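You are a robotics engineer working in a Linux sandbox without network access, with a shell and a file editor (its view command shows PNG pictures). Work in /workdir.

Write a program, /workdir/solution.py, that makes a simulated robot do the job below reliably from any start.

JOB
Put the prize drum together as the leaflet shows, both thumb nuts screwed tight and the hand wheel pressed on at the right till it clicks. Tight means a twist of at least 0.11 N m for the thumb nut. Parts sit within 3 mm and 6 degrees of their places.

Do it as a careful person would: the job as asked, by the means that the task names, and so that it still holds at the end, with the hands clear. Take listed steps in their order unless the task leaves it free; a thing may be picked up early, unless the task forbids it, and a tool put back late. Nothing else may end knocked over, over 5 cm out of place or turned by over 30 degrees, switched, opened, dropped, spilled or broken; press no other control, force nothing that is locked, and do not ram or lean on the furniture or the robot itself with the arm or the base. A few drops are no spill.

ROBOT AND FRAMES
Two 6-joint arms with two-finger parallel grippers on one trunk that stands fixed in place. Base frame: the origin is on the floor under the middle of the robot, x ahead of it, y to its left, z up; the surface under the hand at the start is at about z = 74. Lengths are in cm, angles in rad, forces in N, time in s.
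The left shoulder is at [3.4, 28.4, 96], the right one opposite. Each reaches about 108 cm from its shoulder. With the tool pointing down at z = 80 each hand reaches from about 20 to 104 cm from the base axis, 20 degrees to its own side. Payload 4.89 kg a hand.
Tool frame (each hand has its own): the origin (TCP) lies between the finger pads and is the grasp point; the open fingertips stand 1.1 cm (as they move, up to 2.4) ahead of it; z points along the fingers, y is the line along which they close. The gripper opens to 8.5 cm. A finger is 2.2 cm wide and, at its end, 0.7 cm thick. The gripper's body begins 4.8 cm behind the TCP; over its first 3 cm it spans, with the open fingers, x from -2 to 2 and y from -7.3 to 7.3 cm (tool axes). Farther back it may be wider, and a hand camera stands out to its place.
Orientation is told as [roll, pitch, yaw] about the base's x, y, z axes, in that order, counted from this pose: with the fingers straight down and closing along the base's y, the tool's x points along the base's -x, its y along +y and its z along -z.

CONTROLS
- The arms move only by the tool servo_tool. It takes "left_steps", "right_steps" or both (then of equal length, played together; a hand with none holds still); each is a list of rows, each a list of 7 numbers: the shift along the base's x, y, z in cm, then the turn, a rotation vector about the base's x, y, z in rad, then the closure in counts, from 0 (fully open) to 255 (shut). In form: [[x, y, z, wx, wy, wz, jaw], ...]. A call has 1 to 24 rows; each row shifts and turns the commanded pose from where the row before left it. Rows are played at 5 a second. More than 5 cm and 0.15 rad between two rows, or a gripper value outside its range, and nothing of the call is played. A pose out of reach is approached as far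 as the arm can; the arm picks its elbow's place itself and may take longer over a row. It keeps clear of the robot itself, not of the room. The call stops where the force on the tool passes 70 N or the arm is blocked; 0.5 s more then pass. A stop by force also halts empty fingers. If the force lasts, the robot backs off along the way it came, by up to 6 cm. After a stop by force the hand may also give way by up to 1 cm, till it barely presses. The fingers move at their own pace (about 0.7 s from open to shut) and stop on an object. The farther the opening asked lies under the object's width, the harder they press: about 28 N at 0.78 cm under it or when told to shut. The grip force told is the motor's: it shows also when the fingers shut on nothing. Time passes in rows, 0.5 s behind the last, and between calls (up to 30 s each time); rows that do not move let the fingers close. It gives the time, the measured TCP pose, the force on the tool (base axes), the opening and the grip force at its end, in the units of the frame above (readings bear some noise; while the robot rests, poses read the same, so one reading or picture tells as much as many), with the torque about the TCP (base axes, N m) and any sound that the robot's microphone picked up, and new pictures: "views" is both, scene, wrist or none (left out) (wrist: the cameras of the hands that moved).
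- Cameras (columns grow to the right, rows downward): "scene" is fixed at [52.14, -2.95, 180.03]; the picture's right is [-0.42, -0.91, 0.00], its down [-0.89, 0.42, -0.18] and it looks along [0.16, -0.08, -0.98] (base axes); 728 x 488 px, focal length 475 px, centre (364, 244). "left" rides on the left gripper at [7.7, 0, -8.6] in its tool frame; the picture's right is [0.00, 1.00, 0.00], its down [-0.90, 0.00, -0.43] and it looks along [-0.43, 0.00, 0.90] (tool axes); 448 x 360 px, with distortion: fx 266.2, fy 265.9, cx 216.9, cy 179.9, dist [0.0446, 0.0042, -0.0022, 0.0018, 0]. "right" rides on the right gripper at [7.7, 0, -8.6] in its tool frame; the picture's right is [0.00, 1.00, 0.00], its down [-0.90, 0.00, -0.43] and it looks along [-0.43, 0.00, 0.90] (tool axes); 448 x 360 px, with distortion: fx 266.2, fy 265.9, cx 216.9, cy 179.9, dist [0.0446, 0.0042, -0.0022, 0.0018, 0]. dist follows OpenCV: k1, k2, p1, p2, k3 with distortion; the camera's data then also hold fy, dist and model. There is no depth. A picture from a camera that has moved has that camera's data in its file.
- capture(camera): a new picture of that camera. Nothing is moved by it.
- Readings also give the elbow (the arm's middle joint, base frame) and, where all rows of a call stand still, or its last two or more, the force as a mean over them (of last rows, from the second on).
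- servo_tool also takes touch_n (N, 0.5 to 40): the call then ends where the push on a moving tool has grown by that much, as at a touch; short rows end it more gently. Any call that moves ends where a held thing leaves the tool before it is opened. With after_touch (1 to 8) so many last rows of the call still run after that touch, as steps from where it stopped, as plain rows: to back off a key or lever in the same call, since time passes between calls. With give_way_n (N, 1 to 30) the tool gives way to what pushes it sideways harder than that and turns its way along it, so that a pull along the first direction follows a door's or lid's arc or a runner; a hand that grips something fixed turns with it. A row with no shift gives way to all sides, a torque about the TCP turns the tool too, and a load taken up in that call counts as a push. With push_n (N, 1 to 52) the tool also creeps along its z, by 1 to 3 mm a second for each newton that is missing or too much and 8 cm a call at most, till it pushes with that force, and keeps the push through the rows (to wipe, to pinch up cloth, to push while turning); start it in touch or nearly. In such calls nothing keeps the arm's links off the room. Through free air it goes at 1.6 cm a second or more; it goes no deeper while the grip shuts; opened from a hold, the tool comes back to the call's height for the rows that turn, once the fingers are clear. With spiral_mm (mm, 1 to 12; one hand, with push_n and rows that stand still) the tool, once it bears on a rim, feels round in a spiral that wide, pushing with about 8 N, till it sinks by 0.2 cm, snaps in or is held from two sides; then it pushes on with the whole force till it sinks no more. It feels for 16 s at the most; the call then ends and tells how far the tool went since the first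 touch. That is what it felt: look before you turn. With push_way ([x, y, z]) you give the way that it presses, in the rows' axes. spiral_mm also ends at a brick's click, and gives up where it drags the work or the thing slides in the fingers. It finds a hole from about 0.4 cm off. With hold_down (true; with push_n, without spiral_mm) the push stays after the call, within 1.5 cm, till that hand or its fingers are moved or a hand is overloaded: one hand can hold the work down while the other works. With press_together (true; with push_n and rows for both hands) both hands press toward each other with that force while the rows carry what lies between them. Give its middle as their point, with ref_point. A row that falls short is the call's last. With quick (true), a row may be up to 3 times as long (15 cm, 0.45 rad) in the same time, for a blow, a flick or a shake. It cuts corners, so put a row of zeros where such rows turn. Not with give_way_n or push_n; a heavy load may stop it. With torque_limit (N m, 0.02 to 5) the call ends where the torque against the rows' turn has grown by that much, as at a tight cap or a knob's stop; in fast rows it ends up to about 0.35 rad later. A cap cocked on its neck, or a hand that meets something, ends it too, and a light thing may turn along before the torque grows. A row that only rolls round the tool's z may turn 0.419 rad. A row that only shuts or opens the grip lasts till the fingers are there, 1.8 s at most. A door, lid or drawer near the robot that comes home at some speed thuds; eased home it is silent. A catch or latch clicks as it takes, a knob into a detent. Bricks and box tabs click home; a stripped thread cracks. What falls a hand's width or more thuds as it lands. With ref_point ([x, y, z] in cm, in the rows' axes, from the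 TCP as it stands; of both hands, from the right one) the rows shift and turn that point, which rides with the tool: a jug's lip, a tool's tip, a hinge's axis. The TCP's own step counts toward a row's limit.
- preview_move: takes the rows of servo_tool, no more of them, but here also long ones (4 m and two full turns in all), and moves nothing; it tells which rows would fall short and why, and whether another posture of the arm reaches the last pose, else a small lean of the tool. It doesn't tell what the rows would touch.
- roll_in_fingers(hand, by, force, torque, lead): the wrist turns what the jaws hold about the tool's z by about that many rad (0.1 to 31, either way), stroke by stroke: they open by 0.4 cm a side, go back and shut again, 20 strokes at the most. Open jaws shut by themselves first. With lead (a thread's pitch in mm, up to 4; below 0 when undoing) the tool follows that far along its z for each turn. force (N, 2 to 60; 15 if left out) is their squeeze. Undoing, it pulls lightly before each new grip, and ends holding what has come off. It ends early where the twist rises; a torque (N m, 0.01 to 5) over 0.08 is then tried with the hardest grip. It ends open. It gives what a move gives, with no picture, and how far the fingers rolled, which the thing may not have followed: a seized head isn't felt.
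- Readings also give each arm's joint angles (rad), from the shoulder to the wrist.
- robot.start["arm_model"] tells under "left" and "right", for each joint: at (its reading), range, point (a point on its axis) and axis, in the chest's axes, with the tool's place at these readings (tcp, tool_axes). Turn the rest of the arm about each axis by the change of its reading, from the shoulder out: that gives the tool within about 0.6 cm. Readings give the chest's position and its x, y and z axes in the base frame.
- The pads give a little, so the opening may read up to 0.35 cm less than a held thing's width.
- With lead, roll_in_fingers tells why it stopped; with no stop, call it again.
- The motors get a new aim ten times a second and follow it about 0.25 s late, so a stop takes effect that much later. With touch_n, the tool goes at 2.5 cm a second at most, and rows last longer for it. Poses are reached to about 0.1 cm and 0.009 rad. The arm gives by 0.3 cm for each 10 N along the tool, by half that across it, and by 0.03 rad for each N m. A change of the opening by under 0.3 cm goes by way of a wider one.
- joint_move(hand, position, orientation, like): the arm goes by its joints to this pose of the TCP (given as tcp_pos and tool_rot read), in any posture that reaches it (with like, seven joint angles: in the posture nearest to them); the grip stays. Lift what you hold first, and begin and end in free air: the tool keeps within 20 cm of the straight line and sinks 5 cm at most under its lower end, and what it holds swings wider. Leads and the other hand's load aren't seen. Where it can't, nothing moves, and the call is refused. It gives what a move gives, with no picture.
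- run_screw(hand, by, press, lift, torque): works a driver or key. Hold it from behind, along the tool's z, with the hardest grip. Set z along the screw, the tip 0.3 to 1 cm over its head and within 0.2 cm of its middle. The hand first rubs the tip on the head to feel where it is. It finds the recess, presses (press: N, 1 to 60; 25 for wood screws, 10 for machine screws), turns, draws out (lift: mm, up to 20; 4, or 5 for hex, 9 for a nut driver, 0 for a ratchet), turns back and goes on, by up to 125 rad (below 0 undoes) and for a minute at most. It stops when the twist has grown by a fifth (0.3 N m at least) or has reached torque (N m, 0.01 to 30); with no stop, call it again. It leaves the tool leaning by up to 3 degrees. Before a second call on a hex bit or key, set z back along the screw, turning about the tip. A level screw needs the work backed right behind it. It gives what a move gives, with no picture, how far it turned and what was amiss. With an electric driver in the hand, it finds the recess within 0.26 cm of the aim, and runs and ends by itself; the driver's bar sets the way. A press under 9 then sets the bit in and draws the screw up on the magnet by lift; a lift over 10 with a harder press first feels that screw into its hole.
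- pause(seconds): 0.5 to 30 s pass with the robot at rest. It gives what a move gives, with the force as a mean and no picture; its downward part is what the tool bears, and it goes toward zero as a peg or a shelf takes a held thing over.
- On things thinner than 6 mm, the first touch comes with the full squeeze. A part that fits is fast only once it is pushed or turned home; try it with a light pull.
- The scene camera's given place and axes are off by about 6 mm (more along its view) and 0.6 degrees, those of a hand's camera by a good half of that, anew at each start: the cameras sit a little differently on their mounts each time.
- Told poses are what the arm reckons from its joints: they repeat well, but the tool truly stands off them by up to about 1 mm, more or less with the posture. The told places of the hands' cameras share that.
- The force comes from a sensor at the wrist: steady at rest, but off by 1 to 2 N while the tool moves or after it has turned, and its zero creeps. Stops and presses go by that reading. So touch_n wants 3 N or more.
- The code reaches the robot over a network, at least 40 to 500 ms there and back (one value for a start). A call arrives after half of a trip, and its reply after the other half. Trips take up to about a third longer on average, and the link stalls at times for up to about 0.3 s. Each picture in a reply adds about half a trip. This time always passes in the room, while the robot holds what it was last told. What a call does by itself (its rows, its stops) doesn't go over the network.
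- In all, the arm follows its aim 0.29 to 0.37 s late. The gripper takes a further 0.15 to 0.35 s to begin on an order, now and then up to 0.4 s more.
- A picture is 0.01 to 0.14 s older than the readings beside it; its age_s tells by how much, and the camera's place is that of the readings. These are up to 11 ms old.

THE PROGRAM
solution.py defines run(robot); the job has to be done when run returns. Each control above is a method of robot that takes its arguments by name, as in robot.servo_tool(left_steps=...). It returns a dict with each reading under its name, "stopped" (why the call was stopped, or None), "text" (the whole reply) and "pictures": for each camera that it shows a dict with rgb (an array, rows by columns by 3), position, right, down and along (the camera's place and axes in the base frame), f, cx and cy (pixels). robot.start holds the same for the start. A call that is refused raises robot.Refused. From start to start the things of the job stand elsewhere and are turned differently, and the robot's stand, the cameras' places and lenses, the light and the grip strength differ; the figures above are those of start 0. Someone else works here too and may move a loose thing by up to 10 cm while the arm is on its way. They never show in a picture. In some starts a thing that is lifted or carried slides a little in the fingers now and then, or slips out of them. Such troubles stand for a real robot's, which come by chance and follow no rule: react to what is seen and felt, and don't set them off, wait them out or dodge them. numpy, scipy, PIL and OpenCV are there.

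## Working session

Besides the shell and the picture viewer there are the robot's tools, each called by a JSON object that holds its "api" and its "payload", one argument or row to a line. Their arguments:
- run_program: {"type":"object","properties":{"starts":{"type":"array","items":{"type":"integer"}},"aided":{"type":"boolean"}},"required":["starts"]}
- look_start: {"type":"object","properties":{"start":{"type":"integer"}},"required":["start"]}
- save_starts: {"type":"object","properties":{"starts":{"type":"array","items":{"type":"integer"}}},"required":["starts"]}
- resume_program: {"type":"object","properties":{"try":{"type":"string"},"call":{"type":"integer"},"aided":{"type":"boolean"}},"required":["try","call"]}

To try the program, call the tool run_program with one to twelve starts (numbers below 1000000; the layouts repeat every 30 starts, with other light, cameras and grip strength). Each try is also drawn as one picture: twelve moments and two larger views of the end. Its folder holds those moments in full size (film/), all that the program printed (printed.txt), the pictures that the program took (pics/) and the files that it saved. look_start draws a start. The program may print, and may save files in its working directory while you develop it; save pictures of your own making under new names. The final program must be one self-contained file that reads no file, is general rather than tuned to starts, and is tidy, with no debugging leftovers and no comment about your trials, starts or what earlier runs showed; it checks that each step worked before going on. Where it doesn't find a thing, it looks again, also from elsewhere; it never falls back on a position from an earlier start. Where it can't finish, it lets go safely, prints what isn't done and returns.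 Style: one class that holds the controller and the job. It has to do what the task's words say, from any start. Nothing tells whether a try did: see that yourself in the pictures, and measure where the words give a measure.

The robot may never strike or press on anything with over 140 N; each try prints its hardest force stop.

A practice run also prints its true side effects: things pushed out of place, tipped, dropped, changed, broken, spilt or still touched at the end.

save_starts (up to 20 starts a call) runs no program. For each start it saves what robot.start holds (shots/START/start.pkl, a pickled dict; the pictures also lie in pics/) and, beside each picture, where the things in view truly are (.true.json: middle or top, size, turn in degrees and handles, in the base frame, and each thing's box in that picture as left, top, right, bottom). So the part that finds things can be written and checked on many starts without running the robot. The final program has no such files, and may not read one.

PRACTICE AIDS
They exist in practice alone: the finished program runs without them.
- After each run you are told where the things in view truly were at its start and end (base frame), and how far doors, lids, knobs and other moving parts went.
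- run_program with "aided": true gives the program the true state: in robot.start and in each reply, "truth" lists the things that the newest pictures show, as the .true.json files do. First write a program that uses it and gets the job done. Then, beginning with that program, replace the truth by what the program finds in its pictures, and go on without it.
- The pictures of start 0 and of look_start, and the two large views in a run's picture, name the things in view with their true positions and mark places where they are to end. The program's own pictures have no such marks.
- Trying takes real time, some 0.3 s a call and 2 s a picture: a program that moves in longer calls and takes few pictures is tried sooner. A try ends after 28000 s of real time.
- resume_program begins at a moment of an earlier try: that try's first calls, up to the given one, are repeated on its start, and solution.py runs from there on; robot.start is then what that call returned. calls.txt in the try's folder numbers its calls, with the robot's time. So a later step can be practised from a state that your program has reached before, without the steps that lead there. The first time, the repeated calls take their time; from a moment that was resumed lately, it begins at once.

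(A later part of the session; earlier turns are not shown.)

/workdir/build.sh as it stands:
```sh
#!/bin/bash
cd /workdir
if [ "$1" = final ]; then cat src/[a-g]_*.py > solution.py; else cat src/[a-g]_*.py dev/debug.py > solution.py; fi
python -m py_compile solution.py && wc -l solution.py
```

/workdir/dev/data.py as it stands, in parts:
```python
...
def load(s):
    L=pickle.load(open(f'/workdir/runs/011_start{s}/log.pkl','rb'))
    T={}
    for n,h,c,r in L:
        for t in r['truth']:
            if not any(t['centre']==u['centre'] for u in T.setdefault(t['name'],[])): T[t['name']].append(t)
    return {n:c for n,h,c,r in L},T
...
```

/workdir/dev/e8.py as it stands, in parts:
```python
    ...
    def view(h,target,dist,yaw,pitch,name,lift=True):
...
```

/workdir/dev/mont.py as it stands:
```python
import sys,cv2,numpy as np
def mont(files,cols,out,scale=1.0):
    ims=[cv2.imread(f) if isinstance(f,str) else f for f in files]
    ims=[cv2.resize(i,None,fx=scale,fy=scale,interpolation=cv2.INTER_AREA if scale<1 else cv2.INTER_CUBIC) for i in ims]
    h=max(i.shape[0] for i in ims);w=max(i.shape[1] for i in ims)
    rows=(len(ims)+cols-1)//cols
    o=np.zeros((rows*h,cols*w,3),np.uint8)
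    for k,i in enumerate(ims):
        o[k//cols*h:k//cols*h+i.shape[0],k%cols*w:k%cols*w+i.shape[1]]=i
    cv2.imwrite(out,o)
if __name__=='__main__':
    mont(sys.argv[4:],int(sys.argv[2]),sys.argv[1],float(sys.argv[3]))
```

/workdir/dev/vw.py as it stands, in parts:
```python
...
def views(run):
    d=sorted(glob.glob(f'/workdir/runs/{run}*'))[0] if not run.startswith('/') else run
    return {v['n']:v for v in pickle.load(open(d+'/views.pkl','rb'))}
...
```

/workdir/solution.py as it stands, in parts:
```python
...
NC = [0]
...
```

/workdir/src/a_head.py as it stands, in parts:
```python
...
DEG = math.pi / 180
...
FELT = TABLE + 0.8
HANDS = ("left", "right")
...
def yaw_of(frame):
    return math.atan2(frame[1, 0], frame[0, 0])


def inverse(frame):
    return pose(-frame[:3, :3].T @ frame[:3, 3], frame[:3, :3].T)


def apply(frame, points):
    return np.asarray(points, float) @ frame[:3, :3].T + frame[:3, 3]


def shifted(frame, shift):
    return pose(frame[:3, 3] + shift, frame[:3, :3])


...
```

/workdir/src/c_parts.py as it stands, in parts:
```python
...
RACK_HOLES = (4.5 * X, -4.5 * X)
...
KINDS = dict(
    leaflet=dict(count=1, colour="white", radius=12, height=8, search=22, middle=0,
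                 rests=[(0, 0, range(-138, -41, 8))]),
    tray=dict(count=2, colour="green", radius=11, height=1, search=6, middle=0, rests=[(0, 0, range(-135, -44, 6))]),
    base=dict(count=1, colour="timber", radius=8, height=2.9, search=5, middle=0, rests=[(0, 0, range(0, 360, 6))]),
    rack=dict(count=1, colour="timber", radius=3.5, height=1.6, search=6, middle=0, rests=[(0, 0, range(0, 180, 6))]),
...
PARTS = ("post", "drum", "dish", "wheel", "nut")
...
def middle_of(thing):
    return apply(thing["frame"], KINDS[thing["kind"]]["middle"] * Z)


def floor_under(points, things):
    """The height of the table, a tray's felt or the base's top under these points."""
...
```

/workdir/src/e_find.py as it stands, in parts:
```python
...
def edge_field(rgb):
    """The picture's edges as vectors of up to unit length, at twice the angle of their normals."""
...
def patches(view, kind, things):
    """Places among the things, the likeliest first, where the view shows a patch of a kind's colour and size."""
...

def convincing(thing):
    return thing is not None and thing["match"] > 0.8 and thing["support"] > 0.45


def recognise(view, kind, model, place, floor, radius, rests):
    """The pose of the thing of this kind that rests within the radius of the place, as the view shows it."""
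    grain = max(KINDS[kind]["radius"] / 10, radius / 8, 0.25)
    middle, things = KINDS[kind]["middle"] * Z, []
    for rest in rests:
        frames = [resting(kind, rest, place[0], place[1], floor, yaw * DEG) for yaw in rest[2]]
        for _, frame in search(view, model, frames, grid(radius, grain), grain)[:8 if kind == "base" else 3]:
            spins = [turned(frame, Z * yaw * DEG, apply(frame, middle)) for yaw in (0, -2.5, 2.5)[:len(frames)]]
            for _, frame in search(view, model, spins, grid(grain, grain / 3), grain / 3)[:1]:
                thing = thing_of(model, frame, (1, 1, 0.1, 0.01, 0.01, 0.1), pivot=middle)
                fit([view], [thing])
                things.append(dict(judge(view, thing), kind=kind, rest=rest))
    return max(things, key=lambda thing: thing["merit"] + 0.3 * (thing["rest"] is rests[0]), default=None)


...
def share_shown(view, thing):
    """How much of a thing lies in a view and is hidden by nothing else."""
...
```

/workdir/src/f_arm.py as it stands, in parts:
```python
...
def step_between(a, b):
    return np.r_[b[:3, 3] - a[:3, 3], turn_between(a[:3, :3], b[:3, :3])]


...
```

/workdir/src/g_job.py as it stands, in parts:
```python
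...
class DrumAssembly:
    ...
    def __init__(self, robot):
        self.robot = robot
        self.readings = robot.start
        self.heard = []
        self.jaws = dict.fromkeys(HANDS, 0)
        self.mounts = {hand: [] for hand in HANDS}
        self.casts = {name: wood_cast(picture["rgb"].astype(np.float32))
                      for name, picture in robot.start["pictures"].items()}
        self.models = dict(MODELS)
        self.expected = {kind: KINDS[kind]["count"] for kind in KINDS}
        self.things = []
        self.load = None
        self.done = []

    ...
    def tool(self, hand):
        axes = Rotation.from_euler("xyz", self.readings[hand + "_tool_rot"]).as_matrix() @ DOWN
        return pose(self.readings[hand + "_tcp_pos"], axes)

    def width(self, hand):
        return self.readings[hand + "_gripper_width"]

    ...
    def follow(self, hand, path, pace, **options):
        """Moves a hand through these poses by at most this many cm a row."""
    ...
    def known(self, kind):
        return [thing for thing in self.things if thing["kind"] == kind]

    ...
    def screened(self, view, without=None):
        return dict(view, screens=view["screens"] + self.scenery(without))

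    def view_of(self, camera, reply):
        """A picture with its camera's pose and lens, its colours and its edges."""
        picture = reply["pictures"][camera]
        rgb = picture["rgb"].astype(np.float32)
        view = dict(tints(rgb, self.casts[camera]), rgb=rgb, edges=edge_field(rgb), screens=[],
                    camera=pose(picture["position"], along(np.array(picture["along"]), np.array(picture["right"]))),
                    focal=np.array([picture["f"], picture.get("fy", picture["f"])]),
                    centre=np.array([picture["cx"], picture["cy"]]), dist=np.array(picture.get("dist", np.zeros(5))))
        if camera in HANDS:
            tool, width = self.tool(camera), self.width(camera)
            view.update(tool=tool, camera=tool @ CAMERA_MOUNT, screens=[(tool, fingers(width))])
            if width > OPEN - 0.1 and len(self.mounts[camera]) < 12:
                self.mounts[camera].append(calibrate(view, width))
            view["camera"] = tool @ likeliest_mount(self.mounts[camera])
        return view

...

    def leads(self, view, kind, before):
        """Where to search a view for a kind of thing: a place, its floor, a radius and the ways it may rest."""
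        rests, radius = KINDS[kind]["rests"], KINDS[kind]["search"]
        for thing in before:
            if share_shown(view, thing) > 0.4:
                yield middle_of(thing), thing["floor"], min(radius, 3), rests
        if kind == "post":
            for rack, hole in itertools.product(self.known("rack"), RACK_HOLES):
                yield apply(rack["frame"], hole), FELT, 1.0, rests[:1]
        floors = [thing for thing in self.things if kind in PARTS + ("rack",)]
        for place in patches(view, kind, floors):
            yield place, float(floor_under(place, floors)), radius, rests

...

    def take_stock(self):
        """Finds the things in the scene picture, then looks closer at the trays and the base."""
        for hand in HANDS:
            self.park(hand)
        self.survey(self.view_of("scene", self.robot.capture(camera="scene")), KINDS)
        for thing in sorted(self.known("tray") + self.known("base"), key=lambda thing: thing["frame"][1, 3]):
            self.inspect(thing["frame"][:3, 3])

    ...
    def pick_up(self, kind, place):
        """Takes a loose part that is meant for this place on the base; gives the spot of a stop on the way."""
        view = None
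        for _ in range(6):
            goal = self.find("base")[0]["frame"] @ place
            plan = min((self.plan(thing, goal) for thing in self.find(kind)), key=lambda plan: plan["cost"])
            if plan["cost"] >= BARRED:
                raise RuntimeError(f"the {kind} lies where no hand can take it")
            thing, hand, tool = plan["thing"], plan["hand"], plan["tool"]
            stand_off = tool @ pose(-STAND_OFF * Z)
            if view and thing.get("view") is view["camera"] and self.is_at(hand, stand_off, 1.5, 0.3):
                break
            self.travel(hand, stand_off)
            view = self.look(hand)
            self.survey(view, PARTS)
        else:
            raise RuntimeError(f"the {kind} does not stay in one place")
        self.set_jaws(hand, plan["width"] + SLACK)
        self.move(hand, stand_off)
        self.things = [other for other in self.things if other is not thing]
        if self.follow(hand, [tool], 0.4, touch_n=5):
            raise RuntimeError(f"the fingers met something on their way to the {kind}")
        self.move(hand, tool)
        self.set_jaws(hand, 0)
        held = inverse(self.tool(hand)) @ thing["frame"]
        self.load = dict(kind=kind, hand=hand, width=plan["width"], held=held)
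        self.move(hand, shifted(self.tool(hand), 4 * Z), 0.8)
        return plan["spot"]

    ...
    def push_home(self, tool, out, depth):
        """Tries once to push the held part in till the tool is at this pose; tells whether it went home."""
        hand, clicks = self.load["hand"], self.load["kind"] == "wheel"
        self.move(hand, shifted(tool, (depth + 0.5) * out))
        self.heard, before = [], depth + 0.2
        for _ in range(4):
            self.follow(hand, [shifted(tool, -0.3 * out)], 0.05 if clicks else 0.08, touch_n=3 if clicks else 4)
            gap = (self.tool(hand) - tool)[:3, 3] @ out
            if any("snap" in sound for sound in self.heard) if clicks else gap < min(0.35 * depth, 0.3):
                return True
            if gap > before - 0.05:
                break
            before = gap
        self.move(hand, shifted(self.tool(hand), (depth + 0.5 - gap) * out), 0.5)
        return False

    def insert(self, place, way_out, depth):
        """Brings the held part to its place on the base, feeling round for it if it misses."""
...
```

View /workdir/v/m.png

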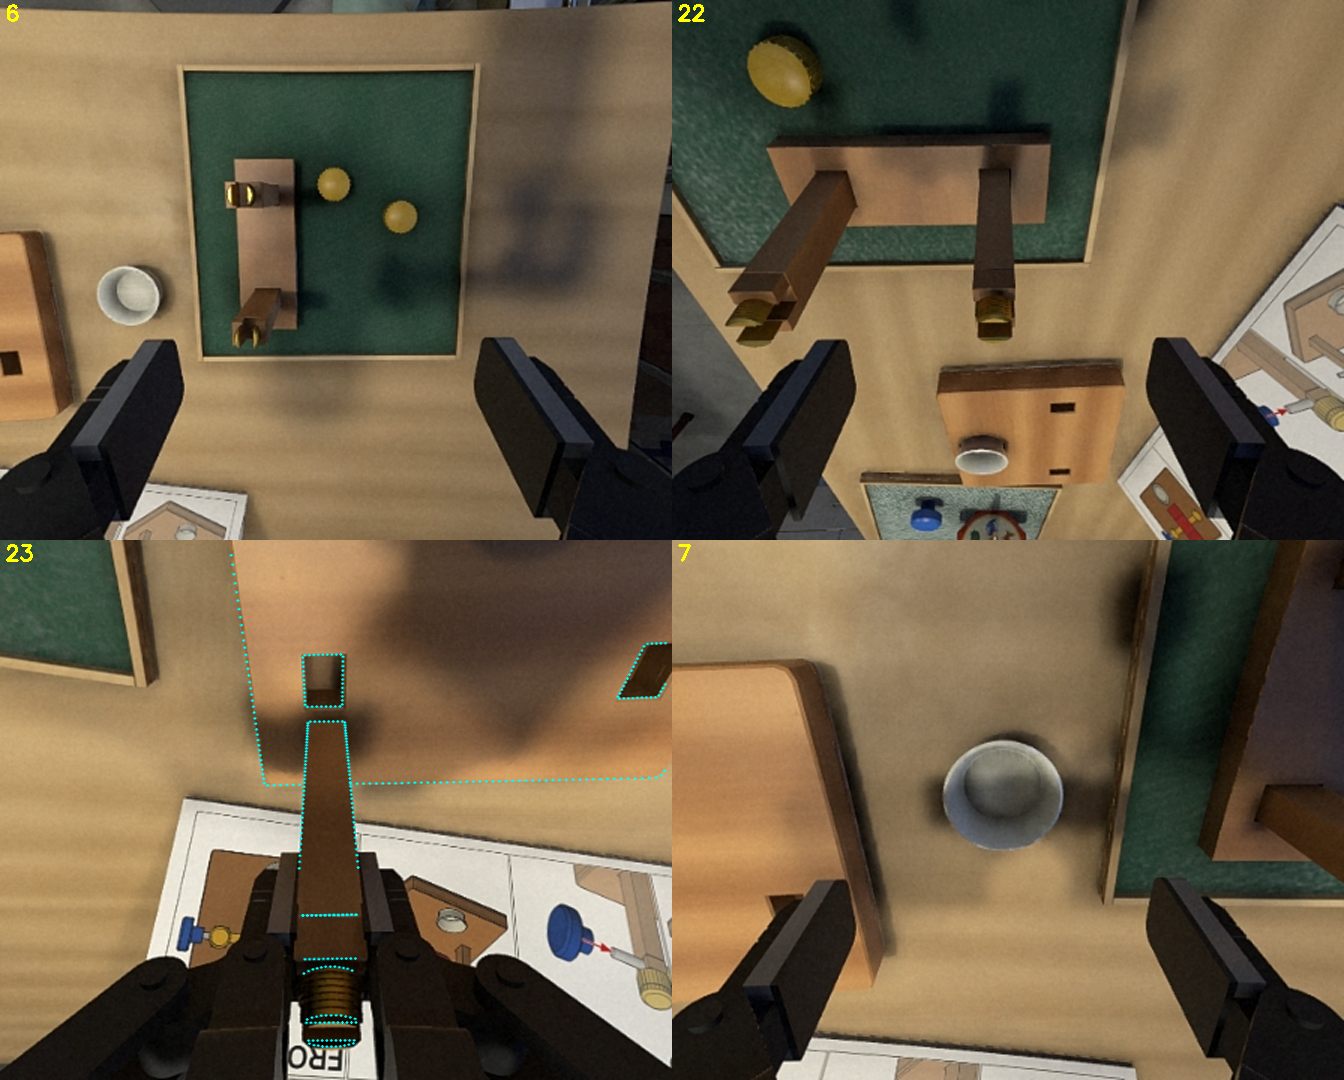

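```bash
cd /workdir; python - <<'E'
p='src/g_job.py'; s=open(p).read()
a=s.index('    def leads('); b=s.index('    def take_stock')
s=s[:a]+'''    def leads(self, view, kind):
        """Where a view may show a thing that is missing: a place, its floor, a radius and the ways it may rest."""
        rests, radius = KINDS[kind]["rests"], KINDS[kind]["search"]
        floors = self.things if kind in PARTS + ("rack",) else []
        leads = [(place, float(floor_under(place, floors)), radius, rests) for place in patches(view, kind, floors)]
        if kind == "post":
            return [(apply(rack["frame"], hole), FELT, 1.0, rests[:1])
                    for rack in self.known("rack") for hole in RACK_HOLES] + leads
        return [lead for lead in leads if kind != "rack" or lead[1] == FELT]

    def survey(self, view, kinds):
        """Brings what is known of these kinds of things up to date with a view."""
        for kind in (kind for kind in kinds if self.expected[kind]):
            before, kept, new = self.known(kind), [], []
            self.things = [thing for thing in self.things if thing["kind"] != kind]
            scene, model, rests = self.screened(view), self.models[kind], KINDS[kind]["rests"]
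            for old in before:
                shown = share_shown(scene, old)
                thing = shown > 0.6 and recognise(scene, kind, model, middle_of(old), old["floor"], 2.5, rests)
                if thing and convincing(thing, foreseen=True) and apart(middle_of(thing), kept):
                    kept.append(thing)
                elif shown < 0.85:
                    kept.append(old)
            for place, floor, radius, rests in self.leads(scene, kind) if len(kept) < self.expected[kind] else []:
                thing = apart(place, kept + new) and recognise(scene, kind, model, place, floor, radius, rests)
                if (thing and convincing(thing, foreseen=radius <= 1) and share_shown(scene, thing) > 0.5
                        and apart(middle_of(thing), kept + new)):
                    new.append(thing)
            self.things += (kept + sorted(new, key=lambda thing: -thing["merit"]))[:self.expected[kind]]

'''+s[b:]
s=s.replace('''            self.follow(hand, [shifted(tool, -0.3 * out)], 0.05 if clicks else 0.08, touch_n=3 if clicks else 4)''','''            self.follow(hand, [shifted(tool, -0.3 * out)], 0.05 if clicks else 0.08, touch_n=3 if clicks else 12)''')
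s=s.replace('thing.get("view") is view["camera"]','thing.get("seen_from") is view["camera"]')
open(p,'w').write(s)
p='src/e_find.py'; s=open(p).read()
s=s.replace('''def convincing(thing):
    return thing is not None and thing["match"] > 0.8 and thing["support"] > 0.45
''','''def convincing(thing, foreseen):
    """Whether a fitted thing is really there; a good outline is enough for a post at a place where one was foreseen."""
    if foreseen and thing["kind"] == "post" and thing["match"] > 0.5 and thing["support"] > 0.65:
        return True
    return thing["match"] > 0.8 and thing["support"] > 0.45


def apart(place, things):
    return all(np.linalg.norm((place - middle_of(thing))[:2]) > 1.5 * KINDS[thing["kind"]]["radius"] for thing in things)
''')
s=s.replace('kind=kind, rest=rest))','kind=kind, rest=rest, floor=floor, seen_from=view["camera"]))')
open(p,'w').write(s)
E
cat > dev/debug.py <<'E'


# ======================= development hooks (never in the final file)
import pickle, time, traceback
np.set_printoptions(suppress=True, precision=2, linewidth=200)
LOG = open("log.txt", "w"); VIEWS = []; NC = [0]
def say(*a): print(*a, file=LOG, flush=True)
def vec(v, n=2): return "(" + " ".join("%.*f" % (n, x) for x in v) + ")"
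def fr(f): return vec(f[:3, 3]) + "z" + vec(f[:3, 2]) + "y%.0f" % (yaw_of(f) / DEG)
def wrap(name, before=None, after=None):
    old = getattr(DrumAssembly, name)
    def new(self, *a, **k):
        if before: before(self, *a, **k)
        try: r = old(self, *a, **k)
        except (RuntimeError, LookupError) as e:
            if not getattr(e, "told", 0): say("!!", name, "c%d" % NC[0], e); e.told = 1
            raise
        if after: after(self, r, *a, **k)
        return r
    setattr(DrumAssembly, name, new)
class Tap:
    def __init__(s, r): s.r = r; s.start = r.start; s.Refused = r.Refused
    def __getattr__(s, n):
        def f(**k):
            r = getattr(s.r, n)(**k); NC[0] += 1
            if n == "capture": return r
            ex = [l[:150].replace("the force on the tool changed by as much as was asked", "touch").split("; the commanded")[0] for l in r["text"].split("\n") if not l.startswith(("t:", "left_", "right_", "chest", "left joints", "right joints", "taken", "picture", "left:", "right:"))]
            h = "left" if "left_steps" in k or k.get("hand") == "left" else "right"
            if ex or "touch_n" in k or "push_n" in k:
                say("    c%d" % NC[0], h[0], k.get("touch_n", ""), vec(r[h + "_tcp_pos"]), "F" + vec(r[h + "_contact_force"], 1), "w", r[h + "_gripper_width"], "; ".join(ex))
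            return r
        return f
def after_view(s, v, camera, reply):
    v["n"] = len(VIEWS) + 1
    VIEWS.append(dict({k: v[k] for k in ("camera", "focal", "centre", "dist", "screens", "tool", "n") if k in v}, rgb=v["rgb"].astype(np.uint8), name=camera, cast=s.casts[camera],
                      things=[dict(t) for t in s.things], load=s.load and dict(s.load), truth=reply.get("truth"), expected=dict(s.expected), models=dict(s.models)))
    say("view", v["n"], camera, "c%d" % NC[0], "t%.0f" % s.readings["t"], fr(v["tool"]) if "tool" in v else "", "mount" + vec(s.mounts[camera][-1][0][:3, 3]) + "%.2f" % s.mounts[camera][-1][1] if camera in HANDS and s.width(camera) > 8.4 and len(s.mounts[camera]) < 12 else "")
wrap("view_of", after=after_view)
def after_survey(s, r, v, kinds):
    say("   things", "; ".join("%s%s r%d y%.0f m%.2f s%.2f" % (t["kind"], vec(middle_of(t), 1), t["rest"][0] + t["rest"][1], yaw_of(t["frame"]) / DEG, t["match"], t["support"]) for t in s.things if t.get("seen_from") is v["camera"]),
        "| missing", [k for k in KINDS if len(s.known(k)) < s.expected[k]])
    VIEWS[-1].setdefault("fits", []).extend((t["model"], t["frame"]) for t in s.things if t.get("seen_from") is v["camera"])
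wrap("survey", after=after_survey)
wrap("plan", after=lambda s, p, *a: say("  plan", p["thing"]["kind"], "%.1f" % p["cost"], p["hand"], p["width"], fr(p["tool"]), ("spot " + fr(p["spot"]["frame"])) if p["spot"] else ""))
wrap("mount", before=lambda s, kind, *a: say("=== mount", kind, "c%d" % NC[0], "t%.0f" % s.readings["t"], "cpu %.0f" % time.process_time()))
wrap("push_home", after=lambda s, r, tool, out, depth: say("  push", s.load["kind"], r, fr(tool), "err", vec((s.tool(s.load["hand"]) - tool)[:3, 3])))
for n in ("call", "move", "travel", "pick_up", "insert", "line_up", "confirm", "measure_load", "measure_base", "tighten", "placing_pose", "find"): wrap(n)
_refind = refind
def refind(view, thing, *a):
    r = _refind(view, thing, *a)
    d = step_between(thing["frame"], r["frame"]); d[:3] = apply(r["frame"] - thing["frame"], thing["pivot"])
    import sys
    say("   refind", sys._getframe(1).f_code.co_name[-4:], fr(r["frame"]), "moved", vec(d[:3] @ thing["axes"]), vec(d[3:] @ thing["axes"] / DEG, 1), "m%.2f s%.2f L%.0f" % (r["match"], r["support"], r["length"]))
    VIEWS[-1].setdefault("fits", []).append((r["model"], r["frame"], view["screens"]))
    return r
_convincing = convincing
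def convincing(r, foreseen):
    ok = _convincing(r, foreseen)
    if not ok and (foreseen or r["match"] > 0.7): say("     rejected", "foreseen" if foreseen else "", r["kind"], vec(middle_of(r), 1), "r%d m%.2f s%.2f" % (r["rest"][0] + r["rest"][1], r["match"], r["support"]))
    return ok
_run = run
def run(robot):
    try: _run(Tap(robot))
    except Exception as e: say(traceback.format_exc()); print("CRASH", repr(e)[:200])
    finally:
        say("end cpu %.0f" % time.process_time()); pickle.dump(VIEWS, open("views.pkl", "wb"))
E
./build.sh
```

```text
1319 solution.py
```

{"api": "run_program", "payload": {
  "starts": [1],
  "aided": true
}}

```text
start 1: the program ran to its end; ended at 430 s after 210 calls; force stops 0; side effects: none; picture: runs/014_start1/film.png
truly, at the start (base frame, cm): drum base middle [73.4, -10.3, 75.4], turned -87.0 degrees; drum post middle [61.4, 19.6, 80.9], turned 0.0 degrees; drum post middle [70.4, 19.6, 80.9], turned 0.0 degrees; prize drum middle [68.1, -37.2, 79.6], turned 152.0 degrees; catch dish middle [70.2, 7.1, 75.1], turned 17.0 degrees; thumb nut middle [63.3, 31.3, 75.7], turned -136.0 degrees; thumb nut middle [60.5, 25.5, 75.7], turned 119.0 degrees; hand wheel middle [59.7, -30.7, 76.2], turned -141.0 degrees; drum post tray middle [63.9, 25.1, 75.2], turned -90.0 degrees; drum wheel tray middle [63.7, -36.1, 74.7], turned -96.0 degrees
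truly, at the end (base frame, cm): drum base middle [73.4, -10.3, 75.4], turned -87.0 degrees; drum post middle [61.4, 19.6, 80.9], turned 0.0 degrees; drum post middle [70.4, 19.6, 80.9], turned 0.0 degrees; prize drum middle [68.1, -37.2, 79.6], turned 152.0 degrees; catch dish middle [70.2, 7.1, 75.1], turned 17.0 degrees; thumb nut middle [63.3, 31.3, 75.7], turned -136.0 degrees; thumb nut middle [60.5, 25.5, 75.7], turned 119.0 degrees; hand wheel middle [59.7, -30.7, 76.2], turned -141.0 degrees; drum wheel tray middle [63.7, -36.1, 74.7], turned -96.0 degrees
Trouble with the dish in the recess: the dish does not stay in one place.
Trouble with the dish in the recess: the dish does not stay in one place.
Trouble with the dish in the recess: the dish does not stay in one place.
Trouble with the dish in the recess: the dish does not stay in one place.
Not done: ['the dish in the recess', 'the right post in its socket', 'the left post in its socket', "the drum in the posts' slots", 'the right thumb nut screwed tight', 'the left thumb nut screwed tight', 'the hand wheel pressed on']
```

```bash
cd /workdir; python - <<'E'
p='src/g_job.py'; s=open(p).read()
s=s.replace('thing.get("seen_from") is view["camera"]','thing.get("seen_in") == view["number"]')
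s=s.replace('rgb=rgb, edges=edge_field(rgb), screens=[],','rgb=rgb, edges=edge_field(rgb), screens=[],\n                    number=next(self.picture_numbers),')
s=s.replace('        self.heard = []\n','        self.heard = []\n        self.picture_numbers = itertools.count(1)\n',1)
open(p,'w').write(s)
p='src/e_find.py'; s=open(p).read()
s=s.replace('seen_from=view["camera"]','seen_in=view["number"]')
open(p,'w').write(s)
p='dev/debug.py'; s=open(p).read()
s=s.replace('t.get("seen_from") is v["camera"]','t.get("seen_in") == v["number"]').replace('"tool", "n")','"tool", "n", "number")')
open(p,'w').write(s)
E
./build.sh
```

```text
1321 solution.py
```

{"api": "run_program", "payload": {
  "starts": [1],
  "aided": true
}}

```text
start 1: the program ran to its end; ended at 885 s after 464 calls; force stops 0; side effects: none; picture: runs/015_start1/film.png
truly, at the start (base frame, cm): drum base middle [73.4, -10.3, 75.4], turned -87.0 degrees; drum post middle [61.4, 19.6, 80.9], turned 0.0 degrees; drum post middle [70.4, 19.6, 80.9], turned 0.0 degrees; prize drum middle [68.1, -37.2, 79.6], turned 152.0 degrees; catch dish middle [70.2, 7.1, 75.1], turned 17.0 degrees; thumb nut middle [63.3, 31.3, 75.7], turned -136.0 degrees; thumb nut middle [60.5, 25.5, 75.7], turned 119.0 degrees; hand wheel middle [59.7, -30.7, 76.2], turned -141.0 degrees; drum post tray middle [63.9, 25.1, 75.2], turned -90.0 degrees; drum wheel tray middle [63.7, -36.1, 74.7], turned -96.0 degrees
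truly, at the end (base frame, cm): drum base middle [73.4, -10.3, 75.4], turned -87.0 degrees; drum post middle [76.0, -3.4, 81.0], turned 93.0 degrees; drum post middle [76.8, -16.9, 80.9], turned -87.0 degrees; prize drum middle [76.5, -11.2, 85.3], turned -177.0 degrees; catch dish middle [68.2, -10.6, 77.3], turned 20.0 degrees; thumb nut middle [63.3, 31.3, 75.7], turned -136.0 degrees; thumb nut middle [77.2, -17.2, 87.5], turned 22.0 degrees; hand wheel middle [59.7, -30.7, 76.2], turned -141.0 degrees; prize drum leaflet middle [97.9, -5.7, 87.3], turned -99.0 degrees; drum wheel tray middle [63.7, -36.1, 74.7], turned -96.0 degrees
Trouble with the right post in its socket: the post is no longer between the fingers.
Trouble with the left post in its socket: the post is no longer between the fingers.
Trouble with the right thumb nut screwed tight: the nut does not go into its place.
CRASH RuntimeError('the nut is no longer between the fingers')
```

```bash
cd /workdir; grep -n -E "===|!!|push|refind|  c[0-9]" runs/015_start1/log.txt | cut -c1-165 | sed -n '8,100p'
```

```text
30:   refind firm (68.29 -10.57 76.15)z(0.00 -0.01 1.00)y-88 moved (0.00 -0.05 -0.00) (-0.1 0.5 -0.4) m1.69 s1.00 L74
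31:=== mount post c58 t115 cpu 24
38:    c74 r 5 (61.42 19.57 84.07) F(-0.7 1.1 0.1) w 3.81 
39:    c80 r  (72.77 -0.34 90.70) F(0.2 0.7 0.4) w 0.0 stopped in row 12 (right hand): the held thing left the tool
40:!! call c80 the post is no longer between the fingers
53:=== mount post c110 t223 cpu 47
60:    c120 l 5 (70.33 19.47 84.04) F(-0.6 0.2 0.5) w 3.85 
62:   refind load (76.84 -19.52 77.79)z(0.01 -0.01 1.00)y-87 moved (-0.05 0.06 0.37) (0.4 0.2 -0.1) m1.04 s0.81 L299
63:   refind base (73.39 -10.36 73.98)z(0.00 -0.00 1.00)y-87 moved (-0.02 -0.01 0.11) (-0.2 0.0 0.1) m1.43 s0.85 L161
64:    c136 l 12 (76.77 -16.85 85.04) F(-0.1 -2.9 0.8) w 2.2 
65:    c137 l 12 (76.77 -16.85 84.51) F(-0.8 -2.7 8.7) w 2.2 
66:  push post True (76.74 -16.79 84.34)z(0.02 -0.26 -0.97)y93 err (0.03 -0.06 0.17)
68:   refind base (73.35 -10.37 73.99)z(0.00 -0.00 1.00)y-87 moved (-0.04 -0.01 -0.01) (0.1 0.0 -0.1) m1.45 s0.82 L210
69:   refind firm (76.72 -17.02 74.79)z(0.00 0.00 1.00)y-87 moved (0.00 0.03 0.01) (-0.2 -0.2 -0.1) m0.87 s0.88 L196
70:=== mount post c143 t285 cpu 51
75:    c152 l 5 (59.55 4.80 76.62) F(0.2 0.1 0.3) w 3.87 
76:!! call c157 the post is no longer between the fingers
90:=== mount post c186 t378 cpu 78
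128:    c260 l 5 (50.96 5.65 76.70) F(0.5 -0.2 0.4) w 3.85 
130:   refind load (57.85 3.63 76.90)z(0.00 0.01 1.00)y-120 moved (-0.13 0.05 0.02) (0.0 0.7 -0.1) m1.07 s0.94 L266
131:    c276 l 3 (58.79 5.23 83.05) F(0.2 -0.2 1.0) w 2.2 stopped in row 20 (left hand): touch
136:    c292 l 5 (57.90 3.72 83.25) F(-0.1 -0.2 -0.2) w 3.17 
138:   refind load (78.68 -3.16 77.91)z(-0.01 -0.00 1.00)y93 moved (-0.04 0.06 0.30) (0.2 -0.4 0.0) m0.81 s0.85 L149
139:   refind base (73.49 -10.31 73.94)z(-0.00 0.00 1.00)y-87 moved (0.14 -0.04 0.04) (-0.0 -0.2 0.2) m1.31 s0.88 L233
140:    c308 l 12 (76.15 -3.30 84.89) F(3.7 0.9 1.4) w 1.61 
141:    c309 l 12 (76.16 -3.32 84.32) F(2.3 1.3 5.8) w 1.61 
142:  push post True (76.14 -3.33 84.29)z(-0.01 -0.00 -1.00)y-177 err (0.02 0.01 0.03)
144:   refind base (73.47 -10.34 74.00)z(-0.00 0.00 1.00)y-87 moved (-0.01 -0.02 0.00) (-0.1 -0.1 -0.0) m1.50 s0.88 L294
145:   refind firm (76.28 -3.42 74.71)z(-0.01 0.01 1.00)y-88 moved (0.02 0.13 -0.08) (0.5 -0.4 -0.8) m0.76 s0.93 L155
146:=== mount drum c315 t655 cpu 137
151:    c330 r 5 (68.25 -36.07 82.97) F(0.5 -0.3 -0.8) w 6.64 
153:   refind load (78.95 -10.08 88.94)z(0.05 -1.00 0.00)y3 moved (-0.03 -0.00 0.02) (0.1 0.2 -0.0) m1.10 s0.81 L638
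154:   refind base (73.43 -10.27 73.93)z(0.00 -0.00 1.00)y-87 moved (-0.04 0.07 -0.07) (0.1 0.1 -0.1) m0.81 s0.73 L547
155:    c343 r 12 (76.39 -10.07 89.42) F(-0.7 -0.7 -0.7) w 4.99 
156:    c344 r 12 (76.42 -10.07 88.67) F(-0.4 -0.4 7.5) w 4.99 
157:  push drum True (76.38 -10.12 88.68)z(0.01 0.00 -1.00)y-177 err (0.04 0.05 -0.01)
159:   refind base (73.42 -10.28 73.93)z(0.00 0.00 1.00)y-87 moved (-0.01 -0.01 -0.07) (-0.0 0.1 -0.3) m0.95 s0.79 L450
160:   refind firm (76.52 -10.08 85.12)z(0.05 -1.00 -0.00)y3 moved (0.08 -0.10 -0.04) (0.2 0.1 36.7) m1.19 s0.58 L469
161:=== mount nut c350 t720 cpu 141
168:    c360 r 5 (60.51 25.54 77.76) F(0.1 0.8 -0.2) w 4.4 
170:   refind load (78.37 -15.13 89.33)z(-0.34 -0.37 0.86)y-1 moved (1.03 -0.03 -0.47) (0.0 -30.2 0.0) m1.09 s0.75 L50
171:   refind base (73.41 -10.22 73.94)z(0.00 -0.00 1.00)y-87 moved (-0.01 0.06 -0.06) (0.0 0.2 0.2) m0.93 s0.59 L789
173:   refind load (77.99 -18.70 88.63)z(-0.02 0.04 1.00)y-102 moved (0.06 -0.03 -0.16) (-0.0 -3.0 -0.0) m1.39 s0.76 L50
174:   refind base (73.49 -10.32 74.00)z(-0.00 -0.00 1.00)y-87 moved (0.08 -0.10 0.00) (0.1 -0.1 -0.1) m0.84 s0.46 L845
175:    c377 r 12 (77.40 -17.89 89.22) F(0.2 -1.0 1.4) w 2.64 stopped in row 9 (right hand): touch
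176:  push nut False (77.42 -17.87 88.13)z(-0.30 0.46 -0.83)y123 err (-0.02 -0.02 1.09)
178:   refind load (78.01 -18.58 88.66)z(0.00 -0.00 1.00)y-102 moved (0.01 -0.01 -0.01) (-0.0 0.0 -0.0) m1.39 s0.80 L49
179:   refind base (73.47 -10.33 73.99)z(-0.00 -0.00 1.00)y-87 moved (-0.02 -0.01 -0.01) (0.0 -0.1 0.2) m0.71 s0.42 L915
180:    c385 r 12 (77.53 -17.76 89.24) F(0.2 -1.1 0.7) w 2.64 stopped in row 9 (right hand): touch
181:  push nut False (77.48 -17.74 88.11)z(-0.31 0.46 -0.84)y123 err (0.03 -0.02 1.13)
182:    c392 r 12 (77.43 -17.71 89.24) F(0.1 -2.0 2.4) w 2.64 stopped in row 10 (right hand): touch
183:  push nut False (77.36 -17.74 88.11)z(-0.31 0.46 -0.84)y123 err (0.10 0.05 1.11)
184:    c399 r 12 (77.33 -17.87 89.23) F(1.5 -1.5 2.0) w 2.64 stopped in row 9 (right hand): touch
185:  push nut False (77.31 -17.85 88.11)z(-0.31 0.46 -0.84)y123 err (0.02 -0.02 1.11)
186:    c406 r 12 (77.40 -17.98 89.23) F(0.8 -0.7 1.7) w 2.64 stopped in row 9 (right hand): touch
187:  push nut False (77.37 -17.95 88.11)z(-0.31 0.46 -0.84)y123 err (0.03 -0.05 1.09)
188:    c412 r 12 (77.55 -17.95 89.19) F(-0.3 -0.9 1.7) w 2.64 stopped in row 10 (right hand): touch
189:  push nut False (77.49 -17.94 88.11)z(-0.31 0.46 -0.84)y123 err (0.06 -0.01 1.08)
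190:    c416 r 12 (77.66 -17.84 89.21) F(-0.5 -1.7 1.3) w 2.64 stopped in row 9 (right hand): touch
191:  push nut False (77.55 -17.84 88.11)z(-0.31 0.46 -0.84)y123 err (0.11 -0.00 1.10)
193:   refind load (78.06 -18.72 88.67)z(-0.00 0.00 1.00)y-102 moved (0.00 -0.00 -0.01) (0.0 0.0 -0.0) m1.40 s0.78 L49
194:   refind base (73.46 -10.26 73.93)z(-0.00 -0.00 1.00)y-87 moved (-0.01 0.07 -0.07) (0.0 -0.1 -0.2) m0.73 s0.41 L914
195:    c425 r 12 (77.55 -17.67 89.21) F(0.7 -3.1 1.8) w 2.64 stopped in row 10 (right hand): touch
196:  push nut False (77.50 -17.59 88.04)z(-0.30 0.46 -0.84)y123 err (0.05 -0.06 1.17)
197:    c432 r 12 (77.25 -17.58 88.82) F(0.6 -0.8 1.5) w 2.64 stopped in row 13 (right hand): touch
198:  push nut False (77.28 -17.60 88.04)z(-0.30 0.46 -0.84)y123 err (-0.02 -0.01 1.11)
199:    c439 r 12 (77.29 -17.86 88.78) F(1.1 -0.3 2.1) w 2.64 stopped in row 13 (right hand): touch
200:  push nut False (77.18 -17.80 88.04)z(-0.30 0.46 -0.84)y123 err (0.16 -0.04 1.03)
201:    c446 r 12 (77.40 -18.07 88.77) F(0.1 0.1 0.9) w 2.64 stopped in row 14 (right hand): touch
202:  push nut False (77.30 -17.99 88.04)z(-0.30 0.46 -0.84)y123 err (0.11 -0.07 1.04)
203:    c453 r 12 (77.57 -17.96 88.78) F(-0.9 -0.5 1.6) w 2.64 stopped in row 12 (right hand): touch
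204:  push nut False (77.52 -17.97 88.04)z(-0.30 0.46 -0.84)y123 err (0.03 0.00 1.16)
205:    c460 r 12 (77.65 -17.82 88.78) F(-0.4 -0.5 0.9) w 2.64 stopped in row 13 (right hand): touch
206:  push nut False (77.62 -17.78 88.04)z(-0.30 0.46 -0.84)y123 err (-0.02 0.01 1.13)
207:!! insert c463 the nut does not go into its place
208:!! placing_pose c463 the nut cannot be put there as it is held
209:!! placing_pose c463 the nut cannot be put there as it is held
210:!! placing_pose c463 the nut cannot be put there as it is held
211:!! placing_pose c463 the nut cannot be put there as it is held
212:!! placing_pose c463 the nut cannot be put there as it is held
213:!! placing_pose c463 the nut cannot be put there as it is held
214:!! placing_pose c463 the nut cannot be put there as it is held
215:!! placing_pose c463 the nut cannot be put there as it is held
216:!! placing_pose c463 the nut cannot be put there as it is held
217:!! placing_pose c463 the nut cannot be put there as it is held
218:!! placing_pose c463 the nut cannot be put there as it is held
219:!! placing_pose c463 the nut cannot be put there as it is held
220:!! placing_pose c463 the nut cannot be put there as it is held
221:!! placing_pose c463 the nut cannot be put there as it is held
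222:!! placing_pose c463 the nut cannot be put there as it is held
223:!! placing_pose c463 the nut cannot be put there as it is held
224:!! placing_pose c463 the nut cannot be put there as it is held
225:!! placing_pose c463 the nut cannot be put there as it is held
```

```bash
cd /workdir; sed -n '161,174p' runs/015_start1/log.txt | grep -E "view|plan" | cut -c1-150; cat >> dev/vw.py <<'E'
    for n in ns:
        if V[n]['load'] and V[n]['truth']:
            k=V[n]['load']['kind']; tl=V[n]['tool']
            t=min((t for t in V[n]['truth'] if k in t['name'] and 'tray' not in t['name']),key=lambda t:np.linalg.norm(t['centre']-tl[:3,3]))
            print(n,'in hand',apply(inverse(tl),t['centre']),'tilt',t['tilt'],'foot',t['foot_top_z'])
E
python - <<'E'
import re
L=open('/workdir/runs/015_start1/log.txt').read().split('\n')
print([l[:40] for l in L[160:200] if l.startswith('view')])
E
```

```text
  plan nut 1.9 right 2.7 (62.91 30.90 77.68)z(0.22 0.13 -0.97)y-150 
  plan nut 1.5 right 2.7 (60.52 25.38 77.76)z(0.00 0.00 -1.00)y-135 
view 42 right c355 t730 (60.58 25.38 84.70)z(0.00 0.01 -1.00)y-135 
  plan nut 1.2 right 2.7 (62.92 30.92 77.68)z(0.18 0.18 -0.97)y-135 
  plan nut 0.6 right 2.7 (60.47 25.55 77.77)z(0.00 0.00 -1.00)y-135 
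view 43 right c368 t754 (78.39 -15.13 91.44)z(0.00 -0.01 -1.00)y-132 
view 44 right c373 t764 (78.55 -19.52 90.31)z(-0.29 0.42 -0.86)y123 
['view 42 right c355 t730 (60.58 25.38 84.', 'view 43 right c368 t754 (78.39 -15.13 91', 'view 44 right c373 t764 (78.55 -19.52 90', 'view 45 right c381 t775 (78.62 -19.48 90', 'view 46 right c421 t827 (78.67 -19.60 90']
```

```bash
cd /workdir; python dev/vw.py 015_start1 42,43,44,45
```

```text
43 in hand [-0.11 -0.05  1.94] tilt 0 foot [88.5, 90.5]
44 in hand [-0.02  0.    1.97] tilt 31 foot [86.9, 90.3]
45 in hand [-0.03 -0.03  1.99] tilt 33 foot [86.9, 90.4]
```

View /workdir/v/m.png

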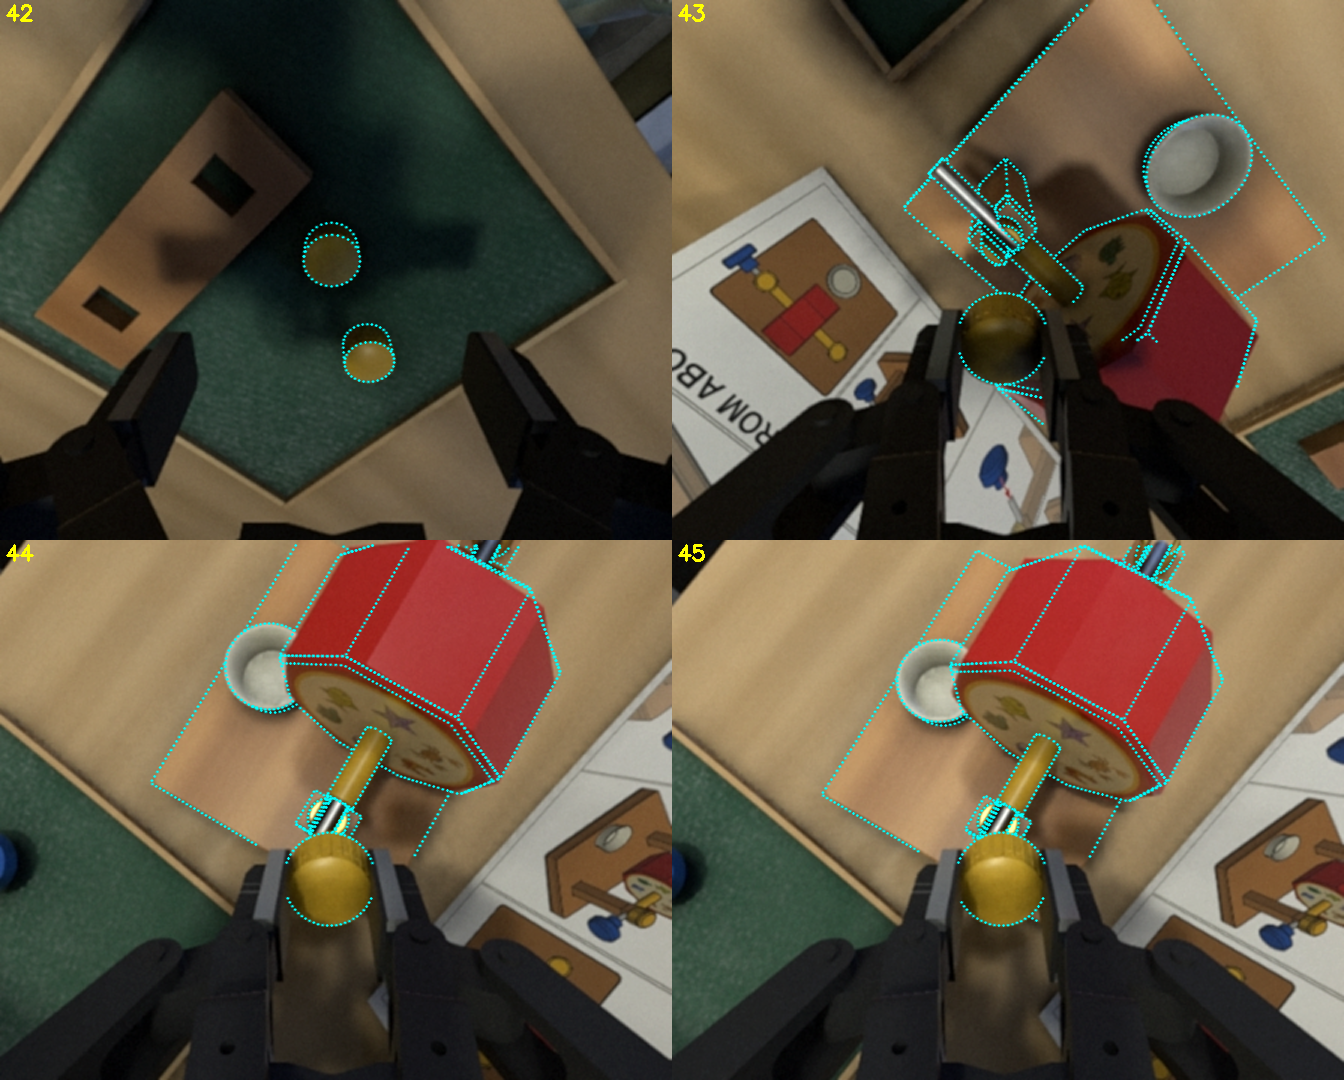

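```bash
cd /workdir; sed -n '70,137p' runs/015_start1/log.txt | grep -v -E "^view.*(scene|101\.)" | cut -c1-210 | grep -E "plan|!!|post|  c" | sed 's/tray([^;]*; //g; s/leaflet([^;]*; //g; s/base([^;]*; //g; s/rack([^;]*; //g' | cut -c1-170 | head -50; sed -n '150,160p' runs/015_start1/calls.txt
```

```text
=== mount post c143 t285 cpu 51
  plan post 11.3 left 2.2 (59.45 4.55 76.68)z(0.00 -0.00 -1.00)y-151 spot (57.92 3.70 74.00)z(0.00 0.00 1.00)y60
   things post(62.1 6.2 74.7) r90 y-150 m0.65 s0.93 | missing []
  plan post 10.6 left 2.2 (59.45 4.73 76.68)z(-0.01 -0.00 -1.00)y-151 spot (57.92 3.70 74.00)z(0.00 0.00 1.00)y60
    c152 l 5 (59.55 4.80 76.62) F(0.2 0.1 0.3) w 3.87 
!! call c157 the post is no longer between the fingers
     rejected foreseen post (62.0 17.8 80.8) r0 m0.15 s0.27
     rejected foreseen post (69.9 18.3 80.8) r0 m0.21 s0.30
   things drum(68.3 -36.1 79.6) r90 y-7 m1.28 s0.61; wheel(59.7 -30.7 76.9) r0 y-0 m1.53 s0.89 | missing ['post']
   things wheel(59.7 -30.6 76.9) r0 y-0 m1.42 s0.83 | missing ['post']
     rejected foreseen post (61.6 20.5 80.8) r0 m0.24 s0.36
     rejected foreseen post (69.7 20.6 80.8) r0 m0.17 s0.29
     rejected  post (69.2 55.4 75.1) r90 m0.74 s0.67
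   things nut(63.4 31.1 75.7) r0 y0 m1.47 s0.84; nut(60.6 25.4 75.7) r0 y-0 m1.59 s1.00 | missing ['post']
=== mount post c186 t378 cpu 78
     rejected foreseen post (69.9 18.3 80.8) r0 m0.19 s0.32
     rejected foreseen post (62.1 17.8 80.8) r0 m0.15 s0.29
   things drum(68.3 -36.1 79.6) r90 y-6 m1.30 s0.56; wheel(59.7 -30.7 76.9) r0 y0 m1.53 s0.89 | missing ['post']
   things wheel(59.7 -30.6 76.9) r0 y-0 m1.43 s0.83 | missing ['post']
     rejected foreseen post (69.6 20.0 80.8) r0 m0.18 s0.18
     rejected foreseen post (61.6 20.5 80.8) r0 m0.23 s0.39
   things nut(63.4 31.1 75.7) r0 y0 m1.48 s0.82; nut(60.6 25.4 75.7) r0 y0 m1.61 s1.00 | missing ['post']
   things drum(68.3 -36.1 79.6) r90 y-6 m0.98 s0.78; wheel(59.7 -30.7 76.9) r0 y0 m1.48 s0.83 | missing ['post']
     rejected  post (104.7 -76.2 80.0) r0 m0.78 s0.68
   things  | missing ['post']
   things drum(68.2 -36.1 79.6) r90 y-6 m1.11 s0.60; wheel(59.7 -30.6 76.9) r0 y0 m1.54 s0.75 | missing ['post']
   things wheel(59.7 -30.7 76.9) r0 y0 m1.46 s0.79 | missing ['post']
     rejected foreseen post (69.7 18.7 80.8) r0 m0.15 s0.14
     rejected  post (53.4 7.3 74.8) r90 m0.78 s0.89
     rejected  post (53.4 7.3 74.8) r90 m0.78 s0.89
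   things wheel(59.6 -30.5 76.9) r0 y-0 m1.41 s0.80 | missing ['post']
     rejected foreseen post (70.7 19.0 80.8) r0 m0.35 s0.23
   things base(73.3 -10.3 73.9) r0 y-87 m1.03 s0.71 | missing ['post']
     rejected foreseen post (60.6 20.1 80.8) r0 m0.15 s0.15
     rejected foreseen post (69.3 19.9 80.8) r0 m0.07 s0.30
   things post(53.5 7.0 74.8) r90 y-41 m0.84 s0.86; nut(63.4 31.2 75.7) r0 y-0 m1.47 s0.84; nut(60.5 25.4 75.7) r0 y0 m1.46 s0
  plan post 11.2 left 2.2 (50.88 5.51 76.69)z(0.00 -0.00 -1.00)y-150 spot (57.90 3.67 74.00)z(0.00 0.00 1.00)y60
   things post(53.5 7.2 74.8) r90 y-164 m0.66 s0.95 | missing []
  plan post 10.6 left 2.2 (50.91 5.71 76.69)z(-0.01 -0.00 -1.00)y-150 spot (57.90 3.67 74.00)z(0.00 0.00 1.00)y60
    c260 l 5 (50.96 5.65 76.70) F(0.5 -0.2 0.4) w 3.85 
    c276 l 3 (58.79 5.23 83.05) F(0.2 -0.2 1.0) w 2.2 stopped in row 20 (left hand): touch
  plan post 0.4 left 1.6 (57.90 3.67 83.30)z(0.00 0.00 -1.00)y150 
   things post(57.9 3.6 80.0) r0 y59 m0.97 s0.93 | missing []
  plan post 0.2 left 1.6 (57.88 3.64 83.32)z(0.00 -0.01 -1.00)y149 
    c292 l 5 (57.90 3.72 83.25) F(-0.1 -0.2 -0.2) w 3.17 
150 300.0 s servo_tool
151 301.0 s servo_tool
152 305.5 s servo_tool
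153 306.5 s servo_tool
154 307.5 s servo_tool
155 308.5 s servo_tool
156 309.9 s servo_tool
157 311.7 s servo_tool
158 313.1 s servo_tool
159 314.7 s servo_tool
160 315.7 s servo_tool
```

```bash
cd /workdir; python - <<'E'
import sys; sys.path.insert(0,'dev')
from vw import *
V=views('015_start1'); last=None
for n,v in V.items():
    P=[(t['centre'],t['yaw'],t['tilt']) for t in v['truth'] if t['name']=='drum post']
    if str(P)!=last and n<42: print(n,v['name'],P)
    last=str(P)
E
grep -E "^view (1[6-9]|2[0-4]) " runs/015_start1/log.txt | cut -c1-100
```

```text
1 left [([61.4, 19.6, 80.9], 0.0, 0), ([70.4, 19.6, 80.9], 0.0, 0)]
11 scene [([61.8, 6.1, 74.8], 53.0, 90), ([70.4, 19.6, 80.9], 0.0, 0)]
16 left [([61.8, 6.1, 74.8], 53.0, 90), ([76.9, -19.3, 84.0], -87.0, 0)]
17 left [([61.8, 6.1, 74.8], 53.0, 90), ([76.8, -16.9, 80.9], -87.0, 0)]
19 scene [([53.3, 7.1, 74.8], 25.0, 90), ([76.8, -16.9, 80.9], -87.0, 0)]
35 left [([57.8, 3.7, 83.1], 60.0, 0), ([76.8, -16.9, 80.9], -87.0, 0)]
36 left [([57.8, 3.7, 80.1], 59.0, 0), ([76.8, -16.9, 80.9], -87.0, 0)]
37 left [([78.5, -3.2, 84.1], 93.0, 0), ([76.8, -16.9, 80.9], -87.0, 0)]
38 left [([76.1, -3.3, 80.9], 93.0, 0), ([76.8, -16.9, 80.9], -87.0, 0)]
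view 16 left c132 t263 (76.91 -19.37 87.36)z(0.01 -0.25 -0.97)y94 
view 17 left c143 t285 (76.56 -15.02 91.25)z(0.02 -0.26 -0.97)y93 mount(7.32 -0.08 -8.18)0.86
view 18 left c148 t295 (59.37 4.53 83.62)z(0.00 -0.01 -1.00)y-151 mount(7.32 -0.07 -8.18)0.84
view 19 scene c167 t326  
view 20 right c172 t342 (67.08 -37.55 101.61)z(-0.25 0.06 -0.97)y165 mount(7.79 -0.11 -9.21)0.81
view 21 right c177 t357 (75.48 -12.78 101.54)z(-0.13 0.23 -0.97)y120 mount(7.81 -0.11 -9.23)0.85
view 22 left c186 t378 (66.51 24.59 101.55)z(-0.26 0.00 -0.96)y180 mount(7.33 -0.07 -8.19)0.80
view 23 scene c191 t389  
view 24 right c195 t401 (67.10 -37.49 101.57)z(-0.25 0.07 -0.97)y165 mount(7.80 -0.11 -9.19)0.79
```

```bash
cd /workdir; python - <<'E'
import sys; sys.path.insert(0,'dev')
from vw import *
V=views('015_start1'); W=views('013_start1')
def cr(v,c,r,s=6):
    im=np.clip(v['rgb'][c[1]-r:c[1]+r,c[0]-r:c[0]+r,::-1]*1.5,0,255).astype(np.uint8); return cv2.resize(im,(400,400),interpolation=cv2.INTER_CUBIC)
ims=[cr(V[44],(220,225),45),cr(V[43],(220,220),45),cr(W[22],(75,48),40),cr(V[18],(215,170),130),cr(V[37],(215,220),130),cr(V[44],(220,185),30)]
mont(ims,3,'v/m.png')
E
```

```text
(no output)
```

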